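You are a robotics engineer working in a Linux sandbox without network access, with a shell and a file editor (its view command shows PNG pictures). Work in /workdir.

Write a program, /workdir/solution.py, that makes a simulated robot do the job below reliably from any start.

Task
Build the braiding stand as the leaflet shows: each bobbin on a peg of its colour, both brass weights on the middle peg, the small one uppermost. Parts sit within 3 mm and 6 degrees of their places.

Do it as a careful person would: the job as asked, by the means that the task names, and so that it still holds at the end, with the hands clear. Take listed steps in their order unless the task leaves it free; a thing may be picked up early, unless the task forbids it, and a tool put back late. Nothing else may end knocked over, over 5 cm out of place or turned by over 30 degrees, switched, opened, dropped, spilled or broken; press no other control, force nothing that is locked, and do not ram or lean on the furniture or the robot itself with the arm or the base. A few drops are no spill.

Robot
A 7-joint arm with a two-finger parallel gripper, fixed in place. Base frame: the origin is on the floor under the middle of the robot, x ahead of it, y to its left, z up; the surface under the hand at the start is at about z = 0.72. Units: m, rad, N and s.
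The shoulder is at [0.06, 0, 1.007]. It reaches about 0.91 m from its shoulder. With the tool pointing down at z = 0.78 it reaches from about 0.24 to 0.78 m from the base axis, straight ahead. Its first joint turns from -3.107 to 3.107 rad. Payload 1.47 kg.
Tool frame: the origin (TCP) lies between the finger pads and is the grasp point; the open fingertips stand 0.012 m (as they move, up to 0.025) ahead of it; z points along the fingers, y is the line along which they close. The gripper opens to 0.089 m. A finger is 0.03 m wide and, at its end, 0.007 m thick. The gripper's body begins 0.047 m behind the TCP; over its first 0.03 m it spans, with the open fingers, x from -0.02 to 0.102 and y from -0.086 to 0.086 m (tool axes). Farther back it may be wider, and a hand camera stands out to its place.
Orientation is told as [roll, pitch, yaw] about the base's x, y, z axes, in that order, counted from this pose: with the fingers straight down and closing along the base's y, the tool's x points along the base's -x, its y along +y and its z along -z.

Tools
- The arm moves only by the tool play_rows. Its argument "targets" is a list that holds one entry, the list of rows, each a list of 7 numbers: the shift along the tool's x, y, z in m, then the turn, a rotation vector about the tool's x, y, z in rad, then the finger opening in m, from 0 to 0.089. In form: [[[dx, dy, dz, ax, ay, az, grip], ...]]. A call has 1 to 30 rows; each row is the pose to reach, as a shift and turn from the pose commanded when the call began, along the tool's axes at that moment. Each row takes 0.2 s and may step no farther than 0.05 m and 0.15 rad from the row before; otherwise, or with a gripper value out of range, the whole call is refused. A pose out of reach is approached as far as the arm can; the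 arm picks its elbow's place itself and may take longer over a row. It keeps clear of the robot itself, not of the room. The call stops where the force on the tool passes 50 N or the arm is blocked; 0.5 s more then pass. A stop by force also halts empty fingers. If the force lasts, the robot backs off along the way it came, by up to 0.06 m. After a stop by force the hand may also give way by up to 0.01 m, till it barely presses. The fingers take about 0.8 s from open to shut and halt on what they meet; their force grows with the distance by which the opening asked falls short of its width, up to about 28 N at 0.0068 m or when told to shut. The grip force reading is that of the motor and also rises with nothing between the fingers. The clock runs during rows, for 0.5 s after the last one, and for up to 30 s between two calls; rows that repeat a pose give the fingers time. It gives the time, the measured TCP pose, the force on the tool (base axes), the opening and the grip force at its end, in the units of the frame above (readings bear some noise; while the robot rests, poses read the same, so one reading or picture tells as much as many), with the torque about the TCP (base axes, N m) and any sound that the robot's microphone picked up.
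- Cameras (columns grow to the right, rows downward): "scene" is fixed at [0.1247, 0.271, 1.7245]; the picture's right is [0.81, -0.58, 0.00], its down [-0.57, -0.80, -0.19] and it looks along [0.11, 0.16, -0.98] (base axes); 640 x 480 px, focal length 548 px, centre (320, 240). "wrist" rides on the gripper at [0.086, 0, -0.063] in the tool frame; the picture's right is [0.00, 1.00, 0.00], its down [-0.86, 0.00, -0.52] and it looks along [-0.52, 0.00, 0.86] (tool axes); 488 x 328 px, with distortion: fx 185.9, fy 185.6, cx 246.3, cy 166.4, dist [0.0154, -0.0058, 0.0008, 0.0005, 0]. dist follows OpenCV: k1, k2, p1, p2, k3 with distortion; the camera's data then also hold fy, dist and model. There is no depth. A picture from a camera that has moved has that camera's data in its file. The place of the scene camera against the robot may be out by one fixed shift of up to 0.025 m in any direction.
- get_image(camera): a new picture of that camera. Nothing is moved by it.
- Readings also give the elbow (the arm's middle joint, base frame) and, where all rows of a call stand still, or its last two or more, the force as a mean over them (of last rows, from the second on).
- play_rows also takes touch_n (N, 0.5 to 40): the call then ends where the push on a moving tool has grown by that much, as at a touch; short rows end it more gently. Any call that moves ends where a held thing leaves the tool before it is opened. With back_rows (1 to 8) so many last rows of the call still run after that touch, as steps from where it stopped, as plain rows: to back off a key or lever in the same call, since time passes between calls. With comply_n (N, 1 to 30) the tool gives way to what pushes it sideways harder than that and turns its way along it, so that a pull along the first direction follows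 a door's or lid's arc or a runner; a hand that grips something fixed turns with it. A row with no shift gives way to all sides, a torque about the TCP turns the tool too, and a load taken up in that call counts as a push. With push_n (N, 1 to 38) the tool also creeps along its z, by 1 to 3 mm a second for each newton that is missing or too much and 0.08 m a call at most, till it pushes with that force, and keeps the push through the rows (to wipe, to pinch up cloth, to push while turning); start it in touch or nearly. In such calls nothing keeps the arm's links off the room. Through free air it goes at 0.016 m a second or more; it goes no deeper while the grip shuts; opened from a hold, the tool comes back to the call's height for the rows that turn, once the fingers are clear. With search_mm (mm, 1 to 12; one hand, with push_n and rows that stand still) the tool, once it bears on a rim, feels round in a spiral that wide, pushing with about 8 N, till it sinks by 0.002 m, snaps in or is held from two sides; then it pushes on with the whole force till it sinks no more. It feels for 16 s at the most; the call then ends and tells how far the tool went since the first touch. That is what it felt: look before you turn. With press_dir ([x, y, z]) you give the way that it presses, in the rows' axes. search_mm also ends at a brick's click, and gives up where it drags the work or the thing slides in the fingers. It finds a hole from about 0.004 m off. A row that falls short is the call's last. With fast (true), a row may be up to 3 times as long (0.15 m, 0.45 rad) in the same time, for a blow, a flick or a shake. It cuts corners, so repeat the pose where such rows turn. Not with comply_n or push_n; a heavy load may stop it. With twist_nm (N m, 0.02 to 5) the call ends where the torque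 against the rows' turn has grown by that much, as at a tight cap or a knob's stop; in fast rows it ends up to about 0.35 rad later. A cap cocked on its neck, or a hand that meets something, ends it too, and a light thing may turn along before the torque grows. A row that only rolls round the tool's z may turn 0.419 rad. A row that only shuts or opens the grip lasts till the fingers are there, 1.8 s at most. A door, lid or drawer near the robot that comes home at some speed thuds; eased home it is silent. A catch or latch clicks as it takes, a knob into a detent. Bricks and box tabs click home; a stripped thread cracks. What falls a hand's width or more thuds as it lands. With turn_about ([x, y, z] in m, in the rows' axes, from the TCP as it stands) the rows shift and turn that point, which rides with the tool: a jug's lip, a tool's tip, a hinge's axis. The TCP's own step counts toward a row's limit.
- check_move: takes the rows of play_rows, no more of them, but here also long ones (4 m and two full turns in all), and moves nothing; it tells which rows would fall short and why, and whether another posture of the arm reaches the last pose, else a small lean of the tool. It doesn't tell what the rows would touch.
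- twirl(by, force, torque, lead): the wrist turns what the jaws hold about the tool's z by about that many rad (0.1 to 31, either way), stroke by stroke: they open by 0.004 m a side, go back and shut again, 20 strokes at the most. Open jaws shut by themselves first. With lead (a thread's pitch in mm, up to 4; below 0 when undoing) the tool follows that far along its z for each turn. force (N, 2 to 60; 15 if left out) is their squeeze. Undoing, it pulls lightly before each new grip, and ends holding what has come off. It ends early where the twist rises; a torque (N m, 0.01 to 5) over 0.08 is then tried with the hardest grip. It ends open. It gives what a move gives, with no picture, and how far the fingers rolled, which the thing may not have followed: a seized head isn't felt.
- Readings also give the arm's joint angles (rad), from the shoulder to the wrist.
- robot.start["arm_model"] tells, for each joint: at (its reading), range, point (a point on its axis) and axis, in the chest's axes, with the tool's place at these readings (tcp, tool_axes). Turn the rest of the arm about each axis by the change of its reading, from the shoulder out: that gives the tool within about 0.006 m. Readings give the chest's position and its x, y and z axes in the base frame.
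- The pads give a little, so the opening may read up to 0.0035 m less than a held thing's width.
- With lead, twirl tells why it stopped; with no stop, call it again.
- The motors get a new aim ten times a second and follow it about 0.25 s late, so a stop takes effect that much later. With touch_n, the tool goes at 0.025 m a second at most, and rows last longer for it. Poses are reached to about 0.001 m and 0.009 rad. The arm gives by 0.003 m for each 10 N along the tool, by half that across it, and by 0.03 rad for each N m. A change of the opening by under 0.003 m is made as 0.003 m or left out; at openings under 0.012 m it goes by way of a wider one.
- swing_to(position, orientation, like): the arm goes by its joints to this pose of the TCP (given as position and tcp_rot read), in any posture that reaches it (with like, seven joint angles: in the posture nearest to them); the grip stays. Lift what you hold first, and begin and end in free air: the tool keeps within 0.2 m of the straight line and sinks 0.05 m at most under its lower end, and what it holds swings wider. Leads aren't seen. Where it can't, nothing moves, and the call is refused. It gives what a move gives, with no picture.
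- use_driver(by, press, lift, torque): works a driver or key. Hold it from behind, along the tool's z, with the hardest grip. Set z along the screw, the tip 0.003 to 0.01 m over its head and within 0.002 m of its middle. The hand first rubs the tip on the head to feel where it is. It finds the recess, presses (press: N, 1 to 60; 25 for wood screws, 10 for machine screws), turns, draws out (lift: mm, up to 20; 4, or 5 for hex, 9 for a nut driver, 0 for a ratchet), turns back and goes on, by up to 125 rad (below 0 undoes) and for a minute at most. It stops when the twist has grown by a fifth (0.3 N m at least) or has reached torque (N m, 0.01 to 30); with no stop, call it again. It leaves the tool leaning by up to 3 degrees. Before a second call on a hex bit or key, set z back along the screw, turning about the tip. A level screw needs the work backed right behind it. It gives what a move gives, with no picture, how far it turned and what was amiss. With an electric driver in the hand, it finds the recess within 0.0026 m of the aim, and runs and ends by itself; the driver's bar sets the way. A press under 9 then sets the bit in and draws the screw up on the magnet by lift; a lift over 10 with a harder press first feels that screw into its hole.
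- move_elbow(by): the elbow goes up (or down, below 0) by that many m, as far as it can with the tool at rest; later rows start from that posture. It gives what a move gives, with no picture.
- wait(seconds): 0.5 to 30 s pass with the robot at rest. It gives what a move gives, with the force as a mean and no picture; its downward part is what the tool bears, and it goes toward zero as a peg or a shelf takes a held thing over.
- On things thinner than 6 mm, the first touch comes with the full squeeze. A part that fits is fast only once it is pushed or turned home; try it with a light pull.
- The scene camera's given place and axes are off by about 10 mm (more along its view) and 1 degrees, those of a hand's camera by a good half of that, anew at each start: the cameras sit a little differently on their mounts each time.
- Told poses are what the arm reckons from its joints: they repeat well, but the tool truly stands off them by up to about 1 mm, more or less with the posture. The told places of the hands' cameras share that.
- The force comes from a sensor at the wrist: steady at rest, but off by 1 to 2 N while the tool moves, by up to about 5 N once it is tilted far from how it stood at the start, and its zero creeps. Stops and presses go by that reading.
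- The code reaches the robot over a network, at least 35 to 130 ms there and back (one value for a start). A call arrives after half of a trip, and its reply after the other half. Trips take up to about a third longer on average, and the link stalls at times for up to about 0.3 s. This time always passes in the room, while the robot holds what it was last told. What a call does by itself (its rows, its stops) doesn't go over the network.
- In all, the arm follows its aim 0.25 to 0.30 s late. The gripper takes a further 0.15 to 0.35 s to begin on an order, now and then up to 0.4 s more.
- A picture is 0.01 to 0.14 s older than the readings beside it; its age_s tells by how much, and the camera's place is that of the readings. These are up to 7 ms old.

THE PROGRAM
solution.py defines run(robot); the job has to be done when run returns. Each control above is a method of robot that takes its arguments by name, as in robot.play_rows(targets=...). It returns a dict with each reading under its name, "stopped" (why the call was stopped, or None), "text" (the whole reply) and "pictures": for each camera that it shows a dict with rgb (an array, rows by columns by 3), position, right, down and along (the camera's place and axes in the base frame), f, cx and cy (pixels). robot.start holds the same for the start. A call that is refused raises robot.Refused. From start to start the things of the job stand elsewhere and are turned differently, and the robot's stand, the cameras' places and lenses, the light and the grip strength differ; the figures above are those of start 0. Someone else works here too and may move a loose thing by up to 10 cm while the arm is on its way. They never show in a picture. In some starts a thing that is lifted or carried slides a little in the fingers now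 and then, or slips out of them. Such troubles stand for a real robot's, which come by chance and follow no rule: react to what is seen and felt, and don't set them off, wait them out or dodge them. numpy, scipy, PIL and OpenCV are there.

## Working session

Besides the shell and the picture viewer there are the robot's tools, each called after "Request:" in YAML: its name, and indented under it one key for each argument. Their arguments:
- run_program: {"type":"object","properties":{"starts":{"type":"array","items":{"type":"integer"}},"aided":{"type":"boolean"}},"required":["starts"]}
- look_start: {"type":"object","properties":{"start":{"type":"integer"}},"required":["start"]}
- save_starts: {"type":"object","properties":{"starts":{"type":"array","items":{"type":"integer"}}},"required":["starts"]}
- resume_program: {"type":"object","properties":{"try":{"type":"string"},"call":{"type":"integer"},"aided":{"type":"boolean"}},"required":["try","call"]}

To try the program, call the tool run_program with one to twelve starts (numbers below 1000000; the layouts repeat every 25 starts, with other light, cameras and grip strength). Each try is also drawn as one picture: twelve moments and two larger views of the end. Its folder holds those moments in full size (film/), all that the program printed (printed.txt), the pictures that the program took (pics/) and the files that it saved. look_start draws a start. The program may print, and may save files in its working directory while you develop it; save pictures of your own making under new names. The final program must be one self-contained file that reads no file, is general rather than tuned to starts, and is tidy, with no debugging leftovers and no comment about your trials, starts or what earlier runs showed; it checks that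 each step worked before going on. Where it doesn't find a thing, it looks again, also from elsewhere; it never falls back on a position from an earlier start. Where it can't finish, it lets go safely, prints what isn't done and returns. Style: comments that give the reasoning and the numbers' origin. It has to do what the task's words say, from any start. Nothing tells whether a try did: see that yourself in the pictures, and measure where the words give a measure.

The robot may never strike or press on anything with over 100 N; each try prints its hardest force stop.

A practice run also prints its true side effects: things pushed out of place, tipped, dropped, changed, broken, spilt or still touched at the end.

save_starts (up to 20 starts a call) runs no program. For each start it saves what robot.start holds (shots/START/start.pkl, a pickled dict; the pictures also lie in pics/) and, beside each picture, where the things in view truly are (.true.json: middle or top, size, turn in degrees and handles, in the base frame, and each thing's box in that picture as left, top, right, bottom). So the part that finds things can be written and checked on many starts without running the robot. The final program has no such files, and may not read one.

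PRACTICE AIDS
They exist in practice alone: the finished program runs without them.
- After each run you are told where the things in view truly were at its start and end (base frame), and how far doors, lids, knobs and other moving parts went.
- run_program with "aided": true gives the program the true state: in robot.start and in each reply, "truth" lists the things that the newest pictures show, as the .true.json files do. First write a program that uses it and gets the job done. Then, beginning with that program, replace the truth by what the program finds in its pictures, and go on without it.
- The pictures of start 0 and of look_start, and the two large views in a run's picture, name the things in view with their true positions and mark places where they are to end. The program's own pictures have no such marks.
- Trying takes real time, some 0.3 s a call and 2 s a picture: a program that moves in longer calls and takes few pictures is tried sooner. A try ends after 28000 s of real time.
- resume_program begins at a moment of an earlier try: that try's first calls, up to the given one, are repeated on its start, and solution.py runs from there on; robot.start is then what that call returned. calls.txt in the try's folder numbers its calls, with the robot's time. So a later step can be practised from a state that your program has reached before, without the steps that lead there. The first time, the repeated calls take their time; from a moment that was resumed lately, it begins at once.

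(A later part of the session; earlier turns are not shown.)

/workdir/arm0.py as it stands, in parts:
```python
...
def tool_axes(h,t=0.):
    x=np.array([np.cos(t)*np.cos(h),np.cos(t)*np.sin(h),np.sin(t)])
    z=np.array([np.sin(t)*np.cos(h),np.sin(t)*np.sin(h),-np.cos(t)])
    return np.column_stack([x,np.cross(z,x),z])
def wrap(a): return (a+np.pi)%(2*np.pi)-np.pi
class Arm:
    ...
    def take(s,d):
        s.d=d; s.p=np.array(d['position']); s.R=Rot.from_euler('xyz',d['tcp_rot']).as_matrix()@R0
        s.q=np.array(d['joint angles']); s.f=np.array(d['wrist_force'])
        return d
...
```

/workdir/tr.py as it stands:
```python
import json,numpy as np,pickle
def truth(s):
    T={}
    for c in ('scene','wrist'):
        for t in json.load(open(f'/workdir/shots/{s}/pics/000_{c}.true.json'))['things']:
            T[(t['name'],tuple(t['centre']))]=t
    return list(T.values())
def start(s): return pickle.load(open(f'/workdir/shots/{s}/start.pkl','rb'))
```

Request:
run_program:
  starts: [0]
  aided: true

```text
start 0: the program ran to its end; ended at 47 s after 46 calls; force stops 0; side effects: none; picture: runs/004_start0/film.png
truly, at the start (base frame, m): braiding stand base middle [0.282, 0.475, 0.747], turned -45.0 degrees; large counterweight middle [0.132, 0.376, 0.726], turned -17.0 degrees; small counterweight middle [0.361, 0.153, 0.726], turned -127.0 degrees; red braiding bobbin middle [0.407, 0.225, 0.738], turned 155.0 degrees; red braiding bobbin middle [0.561, 0.367, 0.738], turned -135.0 degrees; yellow braiding bobbin middle [0.586, 0.294, 0.738], turned -27.0 degrees; yellow braiding bobbin middle [0.215, 0.298, 0.738], turned -57.0 degrees; blue braiding bobbin middle [0.501, 0.318, 0.738], turned 89.0 degrees; blue braiding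 bobbin middle [0.264, 0.22, 0.738], turned 33.0 degrees; green braiding bobbin middle [0.503, 0.428, 0.738], turned 48.0 degrees; green braiding bobbin middle [0.39, 0.319, 0.738], turned -133.0 degrees; braiding stand leg middle [0.138, 0.65, 0.821], turned -20.0 degrees; braiding stand leg middle [0.158, 0.707, 0.821], turned -20.0 degrees; braiding stand leg middle [0.202, 0.627, 0.821], turned -20.0 degrees; braiding stand leg middle [0.222, 0.684, 0.821], turned -20.0 degrees; braiding stand top middle [0.017, 0.564, 0.743], turned -31.0 degrees
truly, at the end (base frame, m): braiding stand base middle [0.282, 0.475, 0.747], turned -45.0 degrees; large counterweight middle [0.132, 0.376, 0.726], turned -17.0 degrees; small counterweight middle [0.361, 0.153, 0.726], turned -127.0 degrees; red braiding bobbin middle [0.408, 0.226, 0.738], turned 156.0 degrees; red braiding bobbin middle [0.561, 0.367, 0.738], turned -135.0 degrees; yellow braiding bobbin middle [0.586, 0.294, 0.738], turned -27.0 degrees; yellow braiding bobbin middle [0.215, 0.298, 0.738], turned -57.0 degrees; blue braiding bobbin middle [0.501, 0.318, 0.738], turned 89.0 degrees; blue braiding bobbin middle [0.264, 0.22, 0.738], turned 33.0 degrees; green braiding bobbin middle [0.503, 0.428, 0.738], turned 48.0 degrees; green braiding bobbin middle [0.39, 0.319, 0.738], turned -133.0 degrees; braiding stand leg middle [0.138, 0.65, 0.821], turned -20.0 degrees; braiding stand leg middle [0.158, 0.707, 0.821], turned -20.0 degrees; braiding stand leg middle [0.202, 0.627, 0.821], turned -20.0 degrees; braiding stand leg middle [0.222, 0.684, 0.821], turned -20.0 degrees; braiding stand top middle [0.017, 0.564, 0.743], turned -31.0 degrees
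[ 1.025  0.398  0.773  1.55  -0.284  1.307  0.188] F [ 0.  -0.4 -0.6] w 0.089 None t 30.3 []
go [0.407 0.225 1.   ] err [ 0.5 -0.2  0.7] [-4.  2.  2.] q [ 0.321 -0.209  0.236  2.159  0.049  1.19  -0.045] F [-0.1 -0.4  0.2] w 0.089 None t 33.5 []
go [0.407 0.225 0.82 ] err [-1.3 -0.3  0. ] [-2. -1. -7.] q [ 0.321  0.065  0.255  2.443 -0.03   0.637  0.031] F [ 0.3  0.  -0.3] w 0.089 None t 35.2 []
go [0.407 0.225 0.78 ] err [0.3 1.1 0.8] [-1. -3.  2.] q [ 0.326  0.176  0.243  2.454 -0.089  0.518  0.066] F [-0.1  0.2 -0.1] w 0.089 None t 36.4 []
go [0.407 0.225 0.745] err [ 0.6  0.3 -0.4] [3. 5. 2.] q [ 0.339  0.284  0.218  2.45  -0.134  0.419  0.093] F [ 0.  -0.8 -0.3] w 0.089 None t 37.3 []
go [0.407 0.225 0.745] err [-0.6 -0.5  0.1] [ 2. -3. -2.] q [ 0.339  0.279  0.218  2.457 -0.136  0.415  0.094] F [ 0.4 -0.3  0.5] w 0.0336 None t 39.6 []
go [0.4064 0.2245 0.7451] err [0. 0. 0.] [0. 0. 0.] q [ 0.339  0.279  0.218  2.457 -0.136  0.415  0.094] F [ 0.4 -0.1  0.4] w 0.0336 None t 40.4 []
time: 40.4
position: [0.4064, 0.2245, 0.7451]
tcp_rot: [-0.005, 0.0, -2.566]
wrist_force: [0.4, -0.1, 0.4]
mean force: [0.21, -0.27, 0.41]
wrist_torque: [0.0, 0.0, 0.0]
gripper_width: 0.0336
gripper_force: 27.6
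joint angles: [0.339, 0.279, 0.218, 2.457, -0.136, 0.415, 0.094]
elbow: [0.1789, 0.0539, 1.2747]
joints allow a turn about the tool's z of: [3.84, -3.84]
chest position: [-0.0001, -0.0, 1.0069]
chest axes: [[1.0, 0.0, 0.0], [0.0, 1.0, 0.0], [0.0, 0.0, 1.0]]
go [0.407 0.225 0.8  ] err [-0.8 -0.2 -0.4] [-1.  2. -0.] q [ 0.309  0.12   0.262  2.45  -0.045  0.578  0.03 ] F [-0.2 -0.1 -0.6] w 0.0336 None t 41.5 []
time: 43.0
position: [0.4066, 0.225, 0.7995]
tcp_rot: [-0.005, -0.002, -2.566]
wrist_force: [-0.1, -0.4, -0.6]
mean force: [-0.05, -0.26, -0.64]
wrist_torque: [0.06, -0.02, 0.0]
gripper_width: 0.0336
gripper_force: 27.9
joint angles: [0.309, 0.12, 0.26, 2.449, -0.047, 0.576, 0.031]
elbow: [0.138, 0.0388, 1.292]
chest position: [-0.0001, -0.0, 1.0069]
chest axes: [[1.0, 0.0, 0.0], [0.0, 1.0, 0.0], [0.0, 0.0, 1.0]]
go [0.407 0.225 0.746] err [1.1 0.8 0.7] [ 1. -2.  0.] q [ 0.332  0.279  0.223  2.45  -0.136  0.422  0.096] F [-0.4 -0.4 -0.6] w 0.0336 None t 44.0 []
go [0.4081 0.2258 0.7467] err [ 0.1 -0.1 -0.3] [0. 0. 0.] q [ 0.332  0.281  0.223  2.45  -0.138  0.421  0.096] F [ 0.  -0.3  0. ] w 0.0595 None t 45.4 []
go [0.407 0.225 0.9  ] err [-0.7  0.3  0. ] [ 2. -3.  3.] q [ 0.293 -0.105  0.276  2.36   0.044  0.881 -0.037] F [-0.2 -0.2 -0.2] w 0.0595 None t 46.8 []
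```

```bash
cd /workdir; ls runs/004_start0 runs/004_start0/pics | head -70 | tr '\n' ' '; head -42 runs/004_start0/printed.txt | cut -c1-220; cat > mont.py <<'E'
import sys,cv2,numpy as np
def mont(ims,out,cols=3,sc=1.0,labels=None):
    ims=[cv2.resize(i,None,fx=sc,fy=sc,interpolation=cv2.INTER_CUBIC) if sc!=1 else i.copy() for i in ims]
    H=max(i.shape[0] for i in ims);W=max(i.shape[1] for i in ims)
    rows=(len(ims)+cols-1)//cols
    M=np.zeros((rows*H,cols*W,3),np.uint8)
    for k,i in enumerate(ims):
        i=np.ascontiguousarray(i)
        cv2.putText(i,str(k if labels is None else labels[k]),(3,13),0,.45,(255,0,255),1)
        M[k//cols*H:k//cols*H+i.shape[0],k%cols*W:k%cols*W+i.shape[1]]=i
    cv2.imwrite(out,M[:,:,::-1],[1,93])
E
python3 -c "
from mont import *;import pickle
L=pickle.load(open('runs/004_start0/log.pkl','rb'))
W=[l['pic']['rgb'] for l in L if l['cam']=='wrist']
mont(W[:16],'v/a.jpg',4)
"
```

```text
runs/004_start0: calls.txt film film.png log.pkl pics printed.txt solution.py  runs/004_start0/pics: 000_scene.json 000_scene.png 000_wrist.json 000_wrist.png 003_wrist.json 003_wrist.png 006_wrist.json 006_wrist.png 008_wrist.json 008_wrist.png 010_wrist.json 010_wrist.png 011_scene.json 011_scene.png 013_wrist.json 013_wrist.png 016_wrist.json 016_wrist.png 018_wrist.json 018_wrist.png 022_wrist.json 022_wrist.png 024_wrist.json 024_wrist.png 025_scene.json 025_scene.png 027_wrist.json 027_wrist.png 029_wrist.json 029_wrist.png 032_wrist.json 032_wrist.png 035_wrist.json 035_wrist.png 038_wrist.json 038_wrist.png 040_wrist.json 040_wrist.png 042_wrist.json 042_wrist.png 046_wrist.json 046_wrist.png 048_wrist.json 048_wrist.png go [0.2256 0.38   1.05  ] err [-0.4  0.3 -0.1] [-3.  1. -0.] q [ 1.175 -0.216 -0.012  2.03  -0.003  1.332 -1.47 ] F [-0.4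 -0.1  0.1] w 0.089 None t 2.0 []
time: 2.0
position: [0.2252, 0.3803, 1.0499]
tcp_rot: [-0.003, 0.0, -0.508]
wrist_force: [-0.4, -0.1, 0.1]
wrist_torque: [0.03, -0.05, 0.01]
gripper_width: 0.089
gripper_force: 0.1
joint angles: [1.175, -0.216, -0.012, 2.03, -0.003, 1.332, -1.47]
elbow: [0.056, -0.011, 1.304]
joints allow a turn about the tool's z of: [4.538, -1.571]
chest position: [-0.0001, -0.0, 1.0069]
chest axes: [[1.0, 0.0, 0.0], [0.0, 1.0, 0.0], [0.0, 0.0, 1.0]]
go [0.2256 0.38   1.05  ] err [ 0.6 -0.9 -0.8] [ 3.  0. -5.] q [ 0.92  -0.602  0.215  2.524  0.185  0.712 -0.108] F [-0.2 -0.7 -0.3] w 0.089 None t 5.0 []
go [0.282 0.475 0.92 ] err [0.2 0.9 0.9] [2. 1. 4.] q [ 0.826 -0.005  0.309  2.403  0.014  0.243 -0.014] F [-0.4 -0.2 -0.1] w 0.089 None t 6.6 []
go [0.282 0.475 0.82 ] err [-0.1 -1.4 -0.8] [-3.  1.  1.] q [ 1.014  0.255  0.058  2.442 -0.353 -0.056  0.286] F [-0.2 -0.1  0. ] w 0.089 None t 8.0 []
go [0.282 0.475 0.82 ] err [-0.5  0.4  0.5] [ 0. -4. -1.] q [ 0.853  0.387  0.3    2.004 -0.166  0.771  0.117] F [ 0.2 -0.3 -0.2] w 0.089 None t 9.4 []
go [0.282 0.475 0.82 ] err [ 0.2  0.2 -0.1] [-1.  3.  1.] q [ 0.604  0.438  0.567  1.995 -0.323  0.798 -1.278] F [-0.1 -0.1 -0.1] w 0.089 None t 12.3 []
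go [0.282 0.475 0.95 ] err [0.  0.  0.2] [ 2. -2. -4.] q [ 0.368  0.278  0.846  1.848 -0.234  1.115 -2.431] F [ 0.  -0.3 -0.3] w 0.089 None t 14.7 []
go [0.282 0.475 1.   ] err [ 0.1 -0.8 -0.1] [-3.  4.  1.] q [ 0.321 -0.093  0.862  2.129 -0.22   0.754 -2.407] F [ 0.2 -0.1 -0.2] w 0.089 None t 16.1 []
go [0.282 0.475 1.   ] err [ 0.1  0.4 -0.7] [-2. -2.  3.] q [ 0.41   0.229  0.806  1.744 -0.178  1.243 -0.876] F [ 0.4 -0.5 -0.3] w 0.089 None t 19.2 []
go [0.18  0.667 1.   ] err [0.2 0.5 1.1] [ 3. -1. -2.] q [ 0.86   0.426  0.627  1.66  -0.401  0.649  0.251] F [-0.1 -0.3 -0.2] w 0.089 None t 21.5 []
go [0.18  0.667 0.95 ] err [0.3 0.4 0.3] [ 3. -1. -0.] q [ 0.888  0.478  0.576  1.73  -0.468  0.532  0.304] F [-0.4  0.   0.4] w 0.089 None t 22.5 []
go [0.162  0.6003 1.    ] err [-0.6 -0.3 -0.4] [-4. -4. -2.] q [ 0.976  0.552  0.623  1.292 -0.321  1.4    0.192] F [ 0.2 -0.4  0. ] w 0.089 None t 24.8 []
go [0.017 0.564 1.   ] err [1.1 0.1 0.7] [-2. -0.  4.] q [ 1.044  0.396  0.747  1.539 -0.274  1.316  0.171] F [ 0.1  0.  -0.2] w 0.089 None t 27.0 []
go [0.017 0.564 0.83 ] err [-1.   0.5  0.6] [4. 2. 4.] q [ 1.087  0.572  0.649  1.799 -0.426  0.908  0.274] F [ 0.   0.4 -0.2] w 0.089 None t 28.7 []
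go [0.017 0.564 1.   ] err [ 0.5 -0.3 -1.2] [ 2.  0. -3.] q [ 1.025  0.398  0.773  1.55  -0.284  1.307  0.188] F [ 0.  -0.4 -0.6] w 0.089 None t 30.3 []
go [0.407 0.225 1.   ] err [ 0.5 -0.2  0.7] [-4.  2.  2.] q [ 0.321 -0.209  0.236  2.159  0.049  1.19  -0.045] F [-0.1 -0.4  0.2] w 0.089 None t 33.5 []
go [0.407 0.225 0.82 ] err [-1.3 -0.3  0. ] [-2. -1. -7.] q [ 0.321  0.065  0.255  2.443 -0.03   0.637  0.031] F [ 0.3  0.  -0.3] w 0.089 None t 35.2 []
go [0.407 0.225 0.78 ] err [0.3 1.1 0.8] [-1. -3.  2.] q [ 0.326  0.176  0.243  2.454 -0.089  0.518  0.066] F [-0.1  0.2 -0.1] w 0.089 None t 36.4 []
go [0.407 0.225 0.745] err [ 0.6  0.3 -0.4] [3. 5. 2.] q [ 0.339  0.284  0.218  2.45  -0.134  0.419  0.093] F [ 0.  -0.8 -0.3] w 0.089 None t 37.3 []
go [0.407 0.225 0.745] err [-0.6 -0.5  0.1] [ 2. -3. -2.] q [ 0.339  0.279  0.218  2.457 -0.136  0.415  0.094] F [ 0.4 -0.3  0.5] w 0.0336 None t 39.6 []
go [0.4064 0.2245 0.7451] err [0. 0. 0.] [0. 0. 0.] q [ 0.339  0.279  0.218  2.457 -0.136  0.415  0.094] F [ 0.4 -0.1  0.4] w 0.0336 None t 40.4 []
time: 40.4
position: [0.4064, 0.2245, 0.7451]
tcp_rot: [-0.005, 0.0, -2.566]
wrist_force: [0.4, -0.1, 0.4]
mean force: [0.21, -0.27, 0.41]
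wrist_torque: [0.0, 0.0, 0.0]
gripper_width: 0.0336
gripper_force: 27.6
joint angles: [0.339, 0.279, 0.218, 2.457, -0.136, 0.415, 0.094]
```

View /workdir/v/a.jpg

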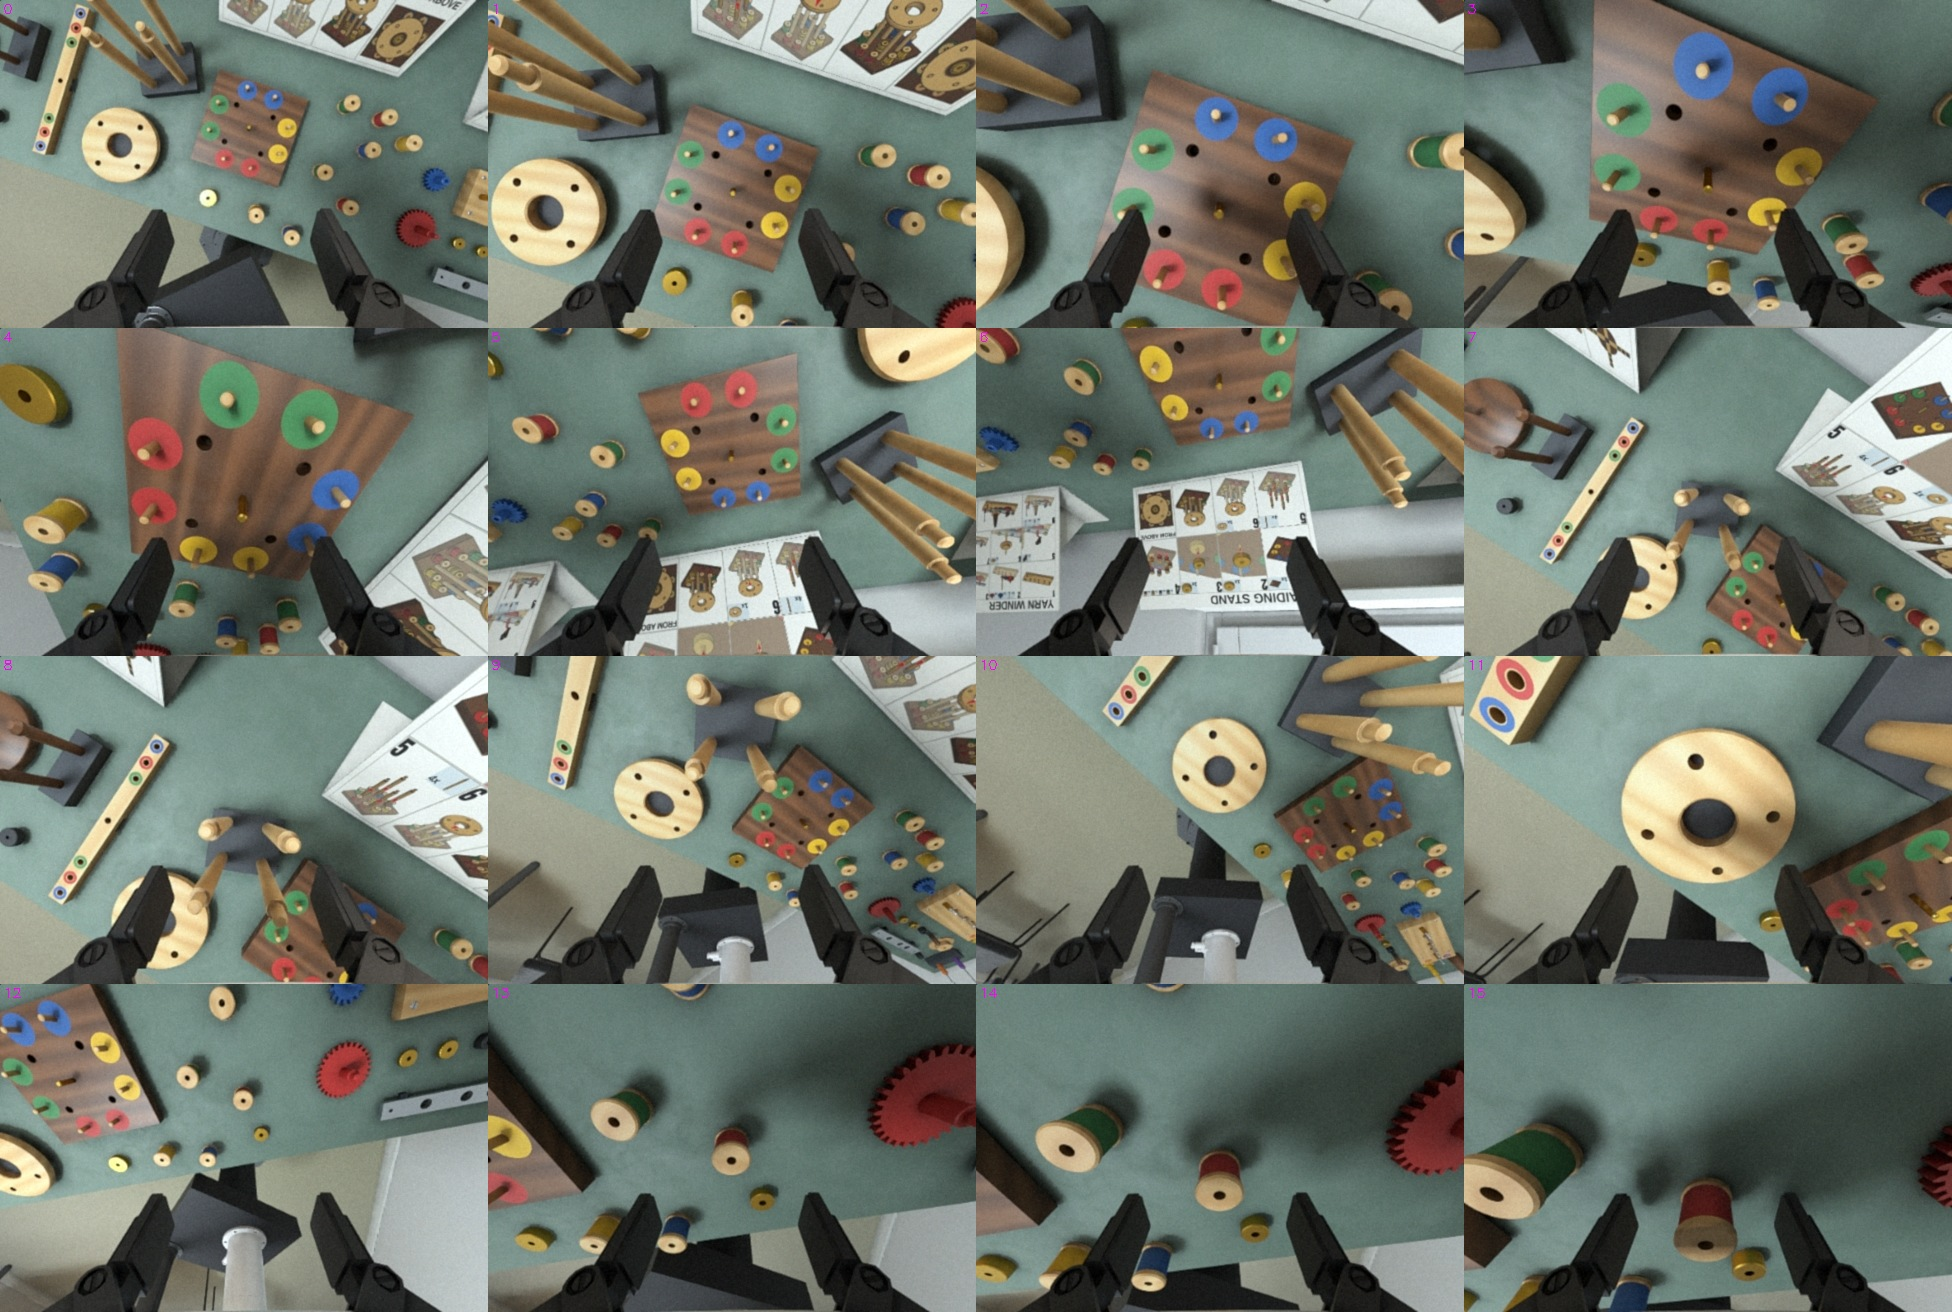

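```bash
cd /workdir; python3 -c "
from mont import *;import pickle
from tr import *
a=start(13)['pictures']['scene']['rgb'][0:200,120:390]
b=start(16)['pictures']['scene']['rgb'][0:200,230:545]
mont([a,b],'v/a.jpg',2,3)
L=pickle.load(open('runs/004_start0/log.pkl','rb'))
W=[l['pic']['rgb'] for l in L if l['cam']=='wrist']
mont([W[4],W[6],W[16],W[17]],'v/b.jpg',2,1.7)
"
```

```text
(no output)
```

View /workdir/v/a.jpg

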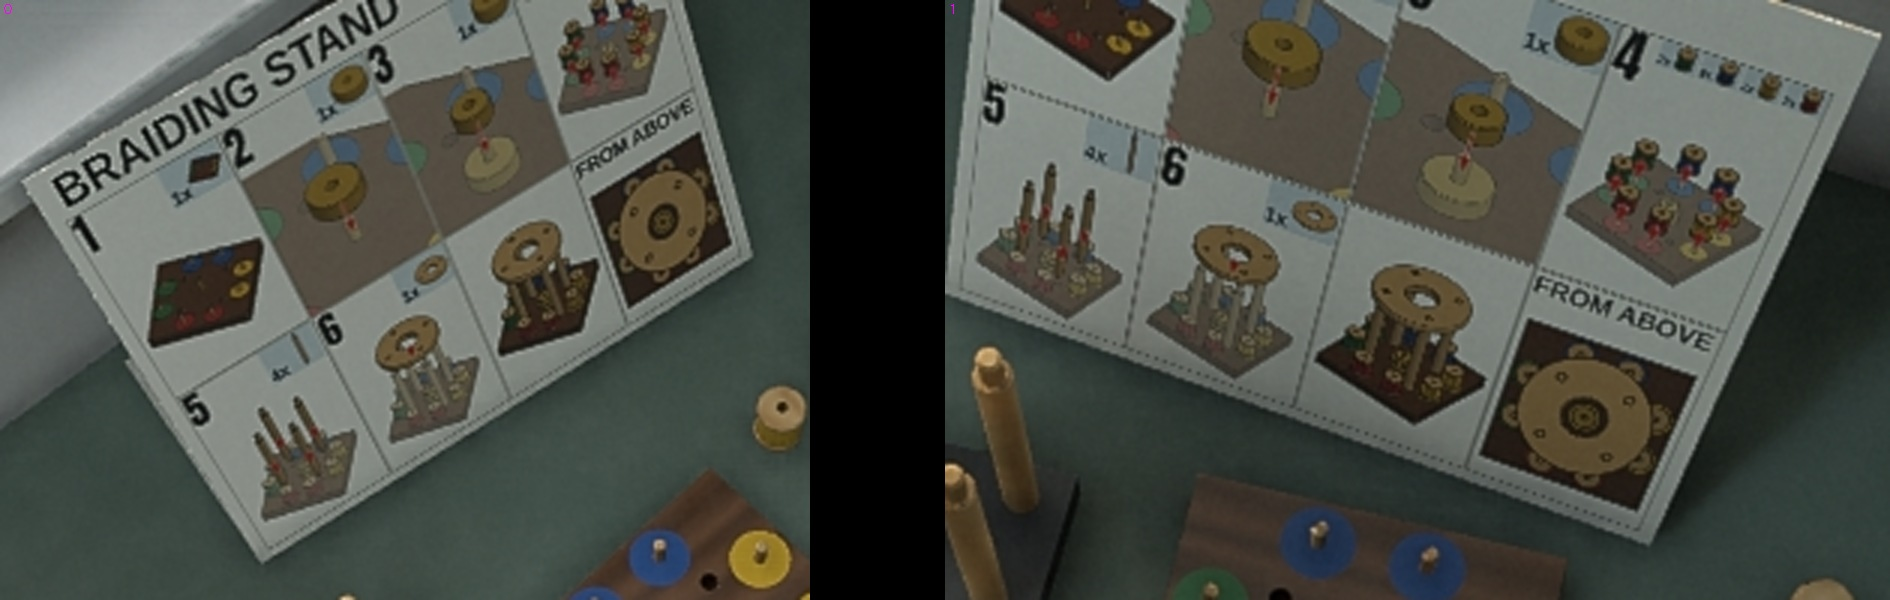

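View /workdir/v/b.jpg

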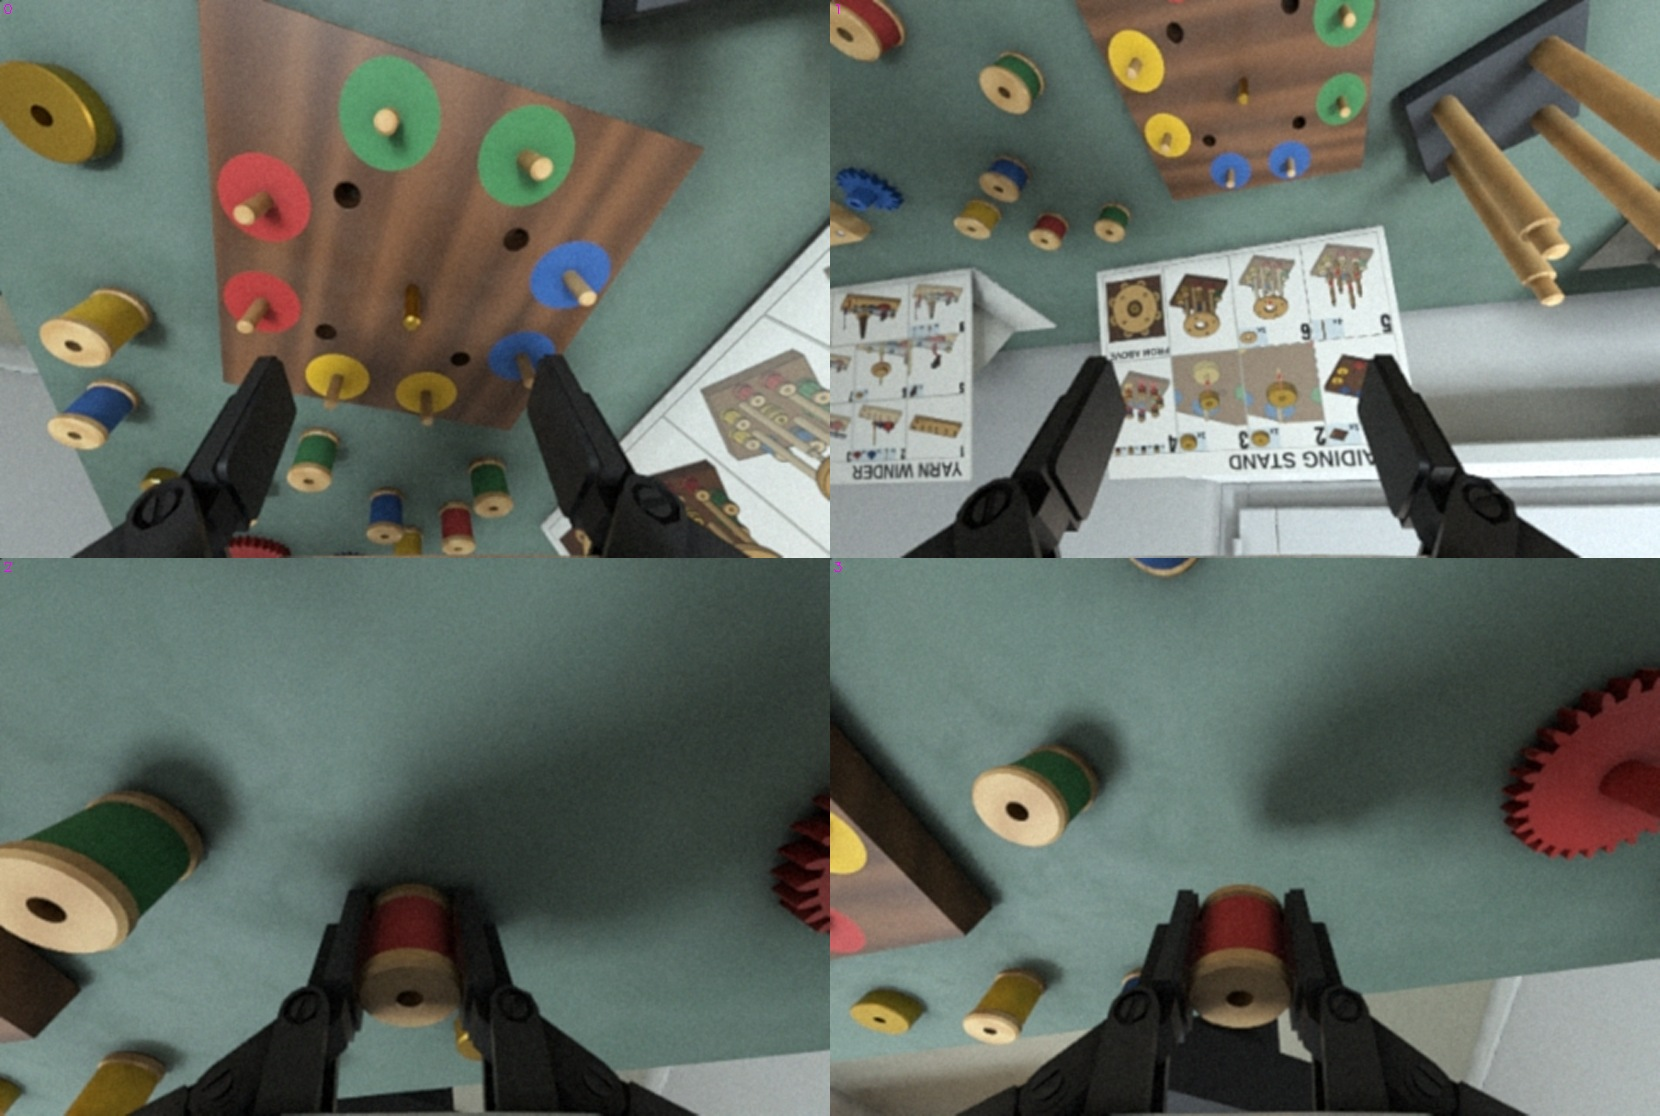

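```bash
cd /workdir; cat arm0.py > solution.py; cat >> solution.py <<'E'
def run(robot):
    a=Arm(robot); T=robot.start['truth']
    g=lambda n:[np.array(t['centre']) for t in T if n in t['name']]
    b=g('base')[0]; az=np.arctan2(b[1],b[0]-.06)
    P,R=a.p.copy(),a.R.copy()
    def mv(rows,tag,**k):
        nonlocal P,R
        rr=[[*map(float,R.T@(p-P)),*map(float,Rot.from_matrix(R.T@Q).as_rotvec()),0.05] for p,Q in rows]
        d=a.take(robot.play_rows(targets=[rr],**k)); P,R=rows[-1]
        print(tag,'err',((a.p-P)*1e3).round(1),(Rot.from_matrix(a.R@R.T).as_rotvec()*1e3).round(0),d['time'],d['stopped'],a.f)
    def line(p,Q,tag,rep=0,**k):
        w=Rot.from_matrix(R.T@Q).as_rotvec()
        n=int(max(1,np.ceil(np.linalg.norm(p-P)/.04),np.ceil(np.linalg.norm(w)/0.14)))
        mv([(P+(p-P)*i/n,R@Rot.from_rotvec(w*i/n).as_matrix()) for i in range(1,n+1)]+[(p,Q)]*rep,tag,**k)
    line(np.array([*b[:2],1.0]),tool_axes(az+1.5),'big')
    line(np.array([*b[:2],.85]),tool_axes(az),'big')
    line(P,R,'zero');line(P,R,'zero')
    for s in (.0002,.0005,.001,.002,.005,.01,.03):
        for v in ([1,0,0],[0,1,0],[-1,0,0],[0,-1,0]):
            line(P+s*np.array(v),R,f'{s} {v}')
    for k in range(3):
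        line(P+[0,0,-.03],R,'down touch',touch_n=5)
        line(P+[0,0,.03],R,'up rep',rep=3)
    for k in range(3):
        mv([(P+np.array([0,0,-.002])*i,R) for i in range(1,16)],'slow down')
        line(P+[0,0,.03],R,'up rep',rep=3)
    for k in range(4):
        line(P,R@Rot.from_rotvec([0,.004,0]).as_matrix(),'rot')
    print(robot.check_move(targets=[[[0.3,0,0,0,0,0,.05]]]))
    print(robot.check_move(targets=[[[0.03,0,0,0,0,0,.05]]]))
    print(robot.swing_to(position=[.4,.3,1.0],orientation=[0,0,float(wrap(.7+np.pi))],like=[.7,0,0,2,0,1.2,0])['text'])
E
```

```text
(no output)
```

Request:
run_program:
  starts: [0]
  aided: true

```text
start 0: the program ran to its end; ended at 60 s after 51 calls; force stops 0; side effects: none; picture: runs/005_start0/film.png
truly, at the start (base frame, m): braiding stand base middle [0.282, 0.475, 0.747], turned -45.0 degrees; large counterweight middle [0.132, 0.376, 0.726], turned -17.0 degrees; small counterweight middle [0.361, 0.153, 0.726], turned -127.0 degrees; red braiding bobbin middle [0.407, 0.225, 0.738], turned 155.0 degrees; red braiding bobbin middle [0.561, 0.367, 0.738], turned -135.0 degrees; yellow braiding bobbin middle [0.586, 0.294, 0.738], turned -27.0 degrees; yellow braiding bobbin middle [0.215, 0.298, 0.738], turned -57.0 degrees; blue braiding bobbin middle [0.501, 0.318, 0.738], turned 89.0 degrees; blue braiding bobbin middle [0.264, 0.22, 0.738], turned 33.0 degrees; green braiding bobbin middle [0.503, 0.428, 0.738], turned 48.0 degrees; green braiding bobbin middle [0.39, 0.319, 0.738], turned -133.0 degrees; braiding stand leg middle [0.138, 0.65, 0.821], turned -20.0 degrees; braiding stand leg middle [0.158, 0.707, 0.821], turned -20.0 degrees; braiding stand leg middle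 [0.202, 0.627, 0.821], turned -20.0 degrees; braiding stand leg middle [0.222, 0.684, 0.821], turned -20.0 degrees; braiding stand top middle [0.017, 0.564, 0.743], turned -31.0 degrees
truly, at the end (base frame, m): braiding stand base middle [0.282, 0.475, 0.747], turned -45.0 degrees; large counterweight middle [0.132, 0.376, 0.726], turned -17.0 degrees; small counterweight middle [0.361, 0.153, 0.726], turned -127.0 degrees; red braiding bobbin middle [0.407, 0.225, 0.738], turned 155.0 degrees; red braiding bobbin middle [0.561, 0.367, 0.738], turned -135.0 degrees; yellow braiding bobbin middle [0.586, 0.294, 0.738], turned -27.0 degrees; yellow braiding bobbin middle [0.215, 0.298, 0.738], turned -57.0 degrees; blue braiding bobbin middle [0.501, 0.318, 0.738], turned 89.0 degrees; blue braiding bobbin middle [0.264, 0.22, 0.738], turned 33.0 degrees; green braiding bobbin middle [0.503, 0.428, 0.738], turned 48.0 degrees; green braiding bobbin middle [0.39, 0.319, 0.738], turned -133.0 degrees; braiding stand leg middle [0.138, 0.65, 0.821], turned -20.0 degrees; braiding stand leg middle [0.158, 0.707, 0.821], turned -20.0 degrees; braiding stand leg middle [0.202, 0.627, 0.821], turned -20.0 degrees; braiding stand leg middle [0.222, 0.684, 0.821], turned -20.0 degrees; braiding stand top middle [0.017, 0.564, 0.743], turned -31.0 degrees
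erweight', 'centre': [0.361, 0.153, 0.726], 'size': [0.029, 0.029, 0.013], 'yaw': -127.0, 'tilt': 0, 'foot_top_z': [0.72, 0.733]}, {'name': 'red braiding bobbin', 'centre': [0.407, 0.225, 0.738], 'size': [0.034, 0.034, 0.036], 'yaw': 155.0, 'tilt': 0, 'foot_top_z': [0.72, 0.756]}, {'name': 'red braiding bobbin', 'centre': [0.561, 0.367, 0.738], 'size': [0.034, 0.034, 0.036], 'yaw': -135.0, 'tilt': 0, 'foot_top_z': [0.72, 0.756]}, {'name': 'yellow braiding bobbin', 'centre': [0.586, 0.294, 0.738], 'size': [0.034, 0.034, 0.036], 'yaw': -27.0, 'tilt': 0, 'foot_top_z': [0.72, 0.756]}, {'name': 'yellow braiding bobbin', 'centre': [0.215, 0.298, 0.738], 'size': [0.034, 0.034, 0.036], 'yaw': -57.0, 'tilt': 0, 'foot_top_z': [0.72, 0.756]}, {'name': 'blue braiding bobbin', 'centre': [0.501, 0.318, 0.738], 'size': [0.034, 0.034, 0.036], 'yaw': 89.0, 'tilt': 0, 'foot_top_z': [0.72, 0.756]}, {'name': 'blue braiding bobbin', 'centre': [0.264, 0.22, 0.738], 'size': [0.034, 0.034, 0.036], 'yaw': 33.0, 'tilt': 0, 'foot_top_z': [0.72, 0.756]}, {'name': 'green braiding bobbin', 'centre': [0.503, 0.428, 0.738], 'size': [0.034, 0.034, 0.036], 'yaw': 48.0, 'tilt': 0, 'foot_top_z': [0.72, 0.756]}, {'name': 'green braiding bobbin', 'centre': [0.39, 0.319, 0.738], 'size': [0.034, 0.034, 0.036], 'yaw': -133.0, 'tilt': 0, 'foot_top_z': [0.72, 0.756]}, {'name': 'braiding stand leg', 'centre': [0.138, 0.65, 0.821], 'size': [0.019, 0.019, 0.186], 'yaw': -20.0, 'tilt': 0, 'foot_top_z': [0.728, 0.914]}, {'name': 'braiding stand leg', 'centre': [0.158, 0.707, 0.821], 'size': [0.019, 0.019, 0.186], 'yaw': -20.0, 'tilt': 0, 'foot_top_z': [0.728, 0.914]}, {'name': 'braiding stand leg', 'centre': [0.202, 0.627, 0.821], 'size': [0.019, 0.019, 0.186], 'yaw': -20.0, 'tilt': 0, 'foot_top_z': [0.728, 0.914]}, {'name':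 'braiding stand leg', 'centre': [0.222, 0.684, 0.821], 'size': [0.019, 0.019, 0.186], 'yaw': -20.0, 'tilt': 0, 'foot_top_z': [0.728, 0.914]}, {'name': 'braiding stand top', 'centre': [0.017, 0.564, 0.743], 'size': [0.162, 0.162, 0.018], 'yaw': -31.0, 'tilt': 0, 'foot_top_z': [0.734, 0.752]}], 'pictures': {}}
time: 60.4
position: [0.4001, 0.2999, 0.9992]
tcp_rot: [0.002, 0.0, -2.44]
wrist_force: [0.3, -0.2, -0.4]
wrist_torque: [0.02, 0.05, 0.01]
gripper_width: 0.0499
gripper_force: 0.0
joint angles: [0.822, -0.073, -0.096, 2.028, -0.009, 1.187, 0.028]
elbow: [0.085, 0.0192, 1.303]
chest position: [-0.0001, -0.0, 1.0069]
chest axes: [[1.0, 0.0, 0.0], [0.0, 1.0, 0.0], [0.0, 0.0, 1.0]]
```

```bash
cd /workdir; cat $(ls -d runs/* | tail -1)/printed.txt | cut -c1-700
```

```text
big err [ 0.5  0.4 -0.4] [-2.  1. -2.] 2.4 None [ 0.4 -0.2  0. ]
big err [ 0.2  0.1 -0.8] [-4. -1. -3.] 5.3 None [ 0.1 -0.4  0. ]
zero err [ 0.2  0.1 -0.5] [-4. -1. -3.] 6.1 None [-0.2 -0.3 -0.1]
zero err [ 0.2  0.1 -0.5] [-4. -1. -1.] 6.9 None [ 0.  -0.3  0. ]
0.0002 [1, 0, 0] err [ 0.1  0.1 -0.5] [-4. -1. -2.] 7.7 None [ 0.  -0.3  0. ]
0.0002 [0, 1, 0] err [ 0.  -0.1 -0.5] [-4. -1. -2.] 8.4 None [ 0.2 -0.4  0.1]
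0.0002 [-1, 0, 0] err [ 0.2 -0.1 -0.5] [-4. -1. -2.] 9.2 None [-0.1 -0.3  0.2]
0.0002 [0, -1, 0] err [ 0.3  0.1 -0.5] [-4. -0. -1.] 10.0 None [ 0.  -0.3  0. ]
0.0005 [1, 0, 0] err [ 0.9 -0.5 -0.3] [-4. -0. -3.] 10.8 None [ 0.3 -0.2 -0.1]
0.0005 [0, 1, 0] err [ 0.8 -0.9 -0.3] [-4. -0. -3.] 11.6 None [-0.1 -0.2 -0.1]
0.0005 [-1, 0, 0] err [ 0.4 -0.3 -0.3] [-4. -1.  0.] 12.4 None [ 0.4 -0.2  0.1]
0.0005 [0, -1, 0] err [ 0.5  0.1 -0.3] [-4. -1.  0.] 13.2 None [ 0.2 -0.2  0.1]
0.001 [1, 0, 0] err [ 0.2 -0.2 -0.4] [-4. -0. -3.] 13.9 None [ 0.2 -0.1 -0.3]
0.001 [0, 1, 0] err [ 0.7 -0.9 -0.3] [-4. -0. -3.] 14.7 None [ 0.2 -0.1 -0.2]
0.001 [-1, 0, 0] err [ 0.5 -0.1 -0.3] [-4. -1. -1.] 15.5 None [ 0.  -0.2 -0.2]
0.001 [0, -1, 0] err [ 0.1  0.2 -0.5] [-4. -1. -1.] 16.3 None [ 0.1 -0.2 -0.1]
0.002 [1, 0, 0] err [ 0.6 -0.5 -0.6] [-4. -1. -2.] 17.1 None [ 0.4 -0.2 -0.1]
0.002 [0, 1, 0] err [ 0.  -0.5 -0.4] [-4. -1. -1.] 17.9 None [ 0.2 -0.1 -0.2]
0.002 [-1, 0, 0] err [ 0.5 -0.4 -0.7] [-4. -1. -1.] 18.7 None [ 0.  -0.1 -0.2]
0.002 [0, -1, 0] err [ 0.9  0.  -0.3] [-4.  1. -2.] 19.4 None [ 0.   0.  -0.3]
0.005 [1, 0, 0] err [ 0.7 -0.5 -0.1] [-5.  1. -2.] 20.2 None [ 0.1 -0.3 -0.3]
0.005 [0, 1, 0] err [ 0.1 -0.1 -1. ] [-4. -1. -1.] 21.0 None [-0.1  0.  -0.1]
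0.005 [-1, 0, 0] err [ 0.5 -0.6 -0.1] [-4. -1. -1.] 21.8 None [ 0.1 -0.3 -0.3]
0.005 [0, -1, 0] err [0. 0. 0.] [-3. -1. -1.] 22.6 None [-0.2 -0.1  0.1]
0.01 [1, 0, 0] err [ 0.  -0.8 -0.5] [-5.  0. -3.] 23.4 None [-0.1  0.   0. ]
0.01 [0, 1, 0] err [ 0.6 -0.7 -0.2] [-4. -0. -3.] 24.1 None [ 0.1 -0.4  0.1]
0.01 [-1, 0, 0] err [ 0.2 -0.7 -0.4] [-4. -0. -3.] 24.9 None [ 0.2 -0.3 -0.3]
0.01 [0, -1, 0] err [ 0.  -0.2 -0.2] [-3. -1. -1.] 25.7 None [ 0.1 -0.1  0.2]
0.03 [1, 0, 0] err [-0.4 -0.6 -1.1] [-5.  2. -1.] 26.5 None [-0.1 -0.6 -0.2]
0.03 [0, 1, 0] err [ 1.  -0.2 -0.4] [-5.  0. -3.] 27.3 None [ 0.3 -0.2  0.2]
0.03 [-1, 0, 0] err [ 1.2 -0.9 -0.3] [-4. -0. -3.] 28.9 None [ 0.4  0.  -0.2]
0.03 [0, -1, 0] err [ 0.9 -0.8 -0.7] [-2.  1. -1.] 29.7 None [-0.2 -0.3 -0.2]
down touch err [ 0.2 -0.8 -0.1] [-4. -1. -1.] 32.2 None [-0.1  0.  -0.1]
up rep err [ 0.2 -0.4 -0.2] [-4. -1. -1.] 33.6 None [-0.2 -0.2 -0.2]
down touch err [ 0.7 -0.4  0.1] [-4. -1. -3.] 35.4 None [ 0.3 -0.3 -0.3]
up rep err [ 0.5 -0.5  0. ] [-4. -1. -3.] 36.8 None [-0.1  0.   0. ]
down touch err [ 0.4 -0.5 -0.6] [-5.  0. -3.] 38.6 None [-0.2 -0.1  0. ]
up rep err [ 0.4 -0.3 -0.2] [-4. -0.  0.] 40.0 None [-0.1 -0.1 -0.3]
slow down err [ 0.6  0.  -0.3] [-4. -0. -3.] 43.5 None [ 0.3  0.2 -0.3]
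up rep err [ 0.8 -0.1 -0.4] [-4. -0. -1.] 44.9 None [ 0.  -0.1  0.1]
slow down err [0.2 0.1 0. ] [-4. -0. -3.] 48.5 None [-0.1 -0.1 -0.1]
up rep err [ 0.1 -0.6 -0.4] [-4. -1. -1.] 49.9 None [ 0.4 -0.1  0. ]
slow down err [-0.1 -0.4 -0.3] [-4. -1. -2.] 53.5 None [ 0.  -0.4  0. ]
up rep err [ 0.  -0.5  0.3] [-4. -1. -2.] 54.9 None [ 0.  -0.1  0. ]
rot err [0.4 0.  0.1] [-0. -3. -1.] 55.6 None [-0.2 -0.1  0.3]
rot err [ 0.3 -0.1  0.1] [-4. -1. -1.] 56.4 None [-0.1 -0.1  0. ]
rot err [0.4 0.  0.1] [-8.  0. -1.] 57.2 None [ 0.2 -0.1  0.2]
rot err [ 0.2 -0.2  0. ] [-4. -4. -1.] 58.0 None [ 0.  -0.4  0.1]
{'stopped': None, 'text': 'would fall short: row 1 (row 1: the arm is stretched; short by 0.102 m and 0.0 rad; no clear posture reaches the last pose from here)', 'would fall short': 'row 1 (row 1: the arm is stretched; short by 0.102 m and 0.0 rad; no clear posture reaches the last pose from here)', 'truth': [{'name': 'braiding stand base', 'centre': [0.282, 0.475, 0.747], 'size': [0.204, 0.204, 0.054], 'yaw': -45.0, 'tilt': 0, 'foot_top_z': [0.72, 0.774]}, {'name': 'large counterweight', 'centre': [0.132, 0.376, 0.726], 'size': [0.04, 0.04, 0.013], 'yaw': -17.0, 'tilt': 0, 'foot_top_z': [0.72, 0.733]}, {'name': 'small counterweight', 'centre': [0.361, 0.153, 0.726], 'size': [0.029, 0.029, 
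{'stopped': None, 'text': 'every row is in reach', 'every row is in reach': '', 'truth': [{'name': 'braiding stand base', 'centre': [0.282, 0.475, 0.747], 'size': [0.204, 0.204, 0.054], 'yaw': -45.0, 'tilt': 0, 'foot_top_z': [0.72, 0.774]}, {'name': 'large counterweight', 'centre': [0.132, 0.376, 0.726], 'size': [0.04, 0.04, 0.013], 'yaw': -17.0, 'tilt': 0, 'foot_top_z': [0.72, 0.733]}, {'name': 'small counterweight', 'centre': [0.361, 0.153, 0.726], 'size': [0.029, 0.029, 0.013], 'yaw': -127.0, 'tilt': 0, 'foot_top_z': [0.72, 0.733]}, {'name': 'red braiding bobbin', 'centre': [0.407, 0.225, 0.738], 'size': [0.034, 0.034, 0.036], 'yaw': 155.0, 'tilt': 0, 'foot_top_z': [0.72, 0.756]}, {'name'
time: 60.4
position: [0.4001, 0.2999, 0.9992]
tcp_rot: [0.002, 0.0, -2.44]
wrist_force: [0.3, -0.2, -0.4]
wrist_torque: [0.02, 0.05, 0.01]
gripper_width: 0.0499
gripper_force: 0.0
joint angles: [0.822, -0.073, -0.096, 2.028, -0.009, 1.187, 0.028]
elbow: [0.085, 0.0192, 1.303]
chest position: [-0.0001, -0.0, 1.0069]
chest axes: [[1.0, 0.0, 0.0], [0.0, 1.0, 0.0], [0.0, 0.0, 1.0]]
```

```bash
cd /workdir; cat > vis0.py <<'E'
import numpy as np, cv2
from scipy.spatial.transform import Rotation as Rot
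from scipy.optimize import least_squares
class View:
    def __init__(s,P):
        s.rgb=np.asarray(P['rgb']); s.img=s.rgb.astype(np.float32)
        A=np.column_stack([P['right'],P['down'],P['along']]).astype(float)
        u,_,vt=np.linalg.svd(A); s.A0=u@vt; s.p0=np.array(P['position'],float)
        s.f=np.array([P['f'],P.get('fy',P['f'])]); s.c=np.array([P['cx'],P['cy']])
        s.k=np.array(P.get('dist',np.zeros(5)),float); s.mount(np.zeros(7))
    def mount(s,m):
        s.p=s.p0+s.A0@m[:3]; s.A=s.A0@Rot.from_rotvec(m[3:6]).as_matrix(); s.zoom=1+m[6]
    def project(s,X):
        d=(np.asarray(X)-s.p)@s.A; z=np.maximum(d[...,2],1e-3); x=d[...,0]/z;y=d[...,1]/z
        r2=np.minimum(x*x+y*y,4.); k1,k2,p1,p2,k3=s.k; g=1+r2*(k1+r2*(k2+r2*k3))
        return np.stack([x*g+2*p1*x*y+p2*(r2+2*x*x),y*g+p1*(r2+2*y*y)+2*p2*x*y],-1)*s.f*s.zoom+s.c
    def sample(s,uv,img=None):
        img=s.img if img is None else img
        uv=uv.astype(np.float32); sh=uv.shape[:-1]
        if uv.ndim==2: uv=uv[None]
        return cv2.remap(img,uv[...,0],uv[...,1],cv2.INTER_CUBIC,borderMode=cv2.BORDER_REPLICATE).reshape(*sh,-1)
    def ortho(s,c,half,res):
        g=np.arange(-half,half+res/2,res); X=np.stack([c[0]+g[None,:]+0*g[:,None],c[1]-g[:,None]+0*g[None,:],np.full((len(g),)*2,c[2])],-1)
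        return s.sample(s.project(X))
E
cat > geo.py <<'E'
from vis0 import *; from mont import *; import pickle
L=pickle.load(open('runs/004_start0/log.pkl','rb'))
V=[View(l['pic']) for l in L if l['cam']=='wrist']
mont([np.clip(V[i].ortho([.282,.475,.742],.16,.0008),0,255).astype(np.uint8) for i in range(6)],'v/a.jpg',3)
E
python3 geo.py
```

```text
(no output)
```

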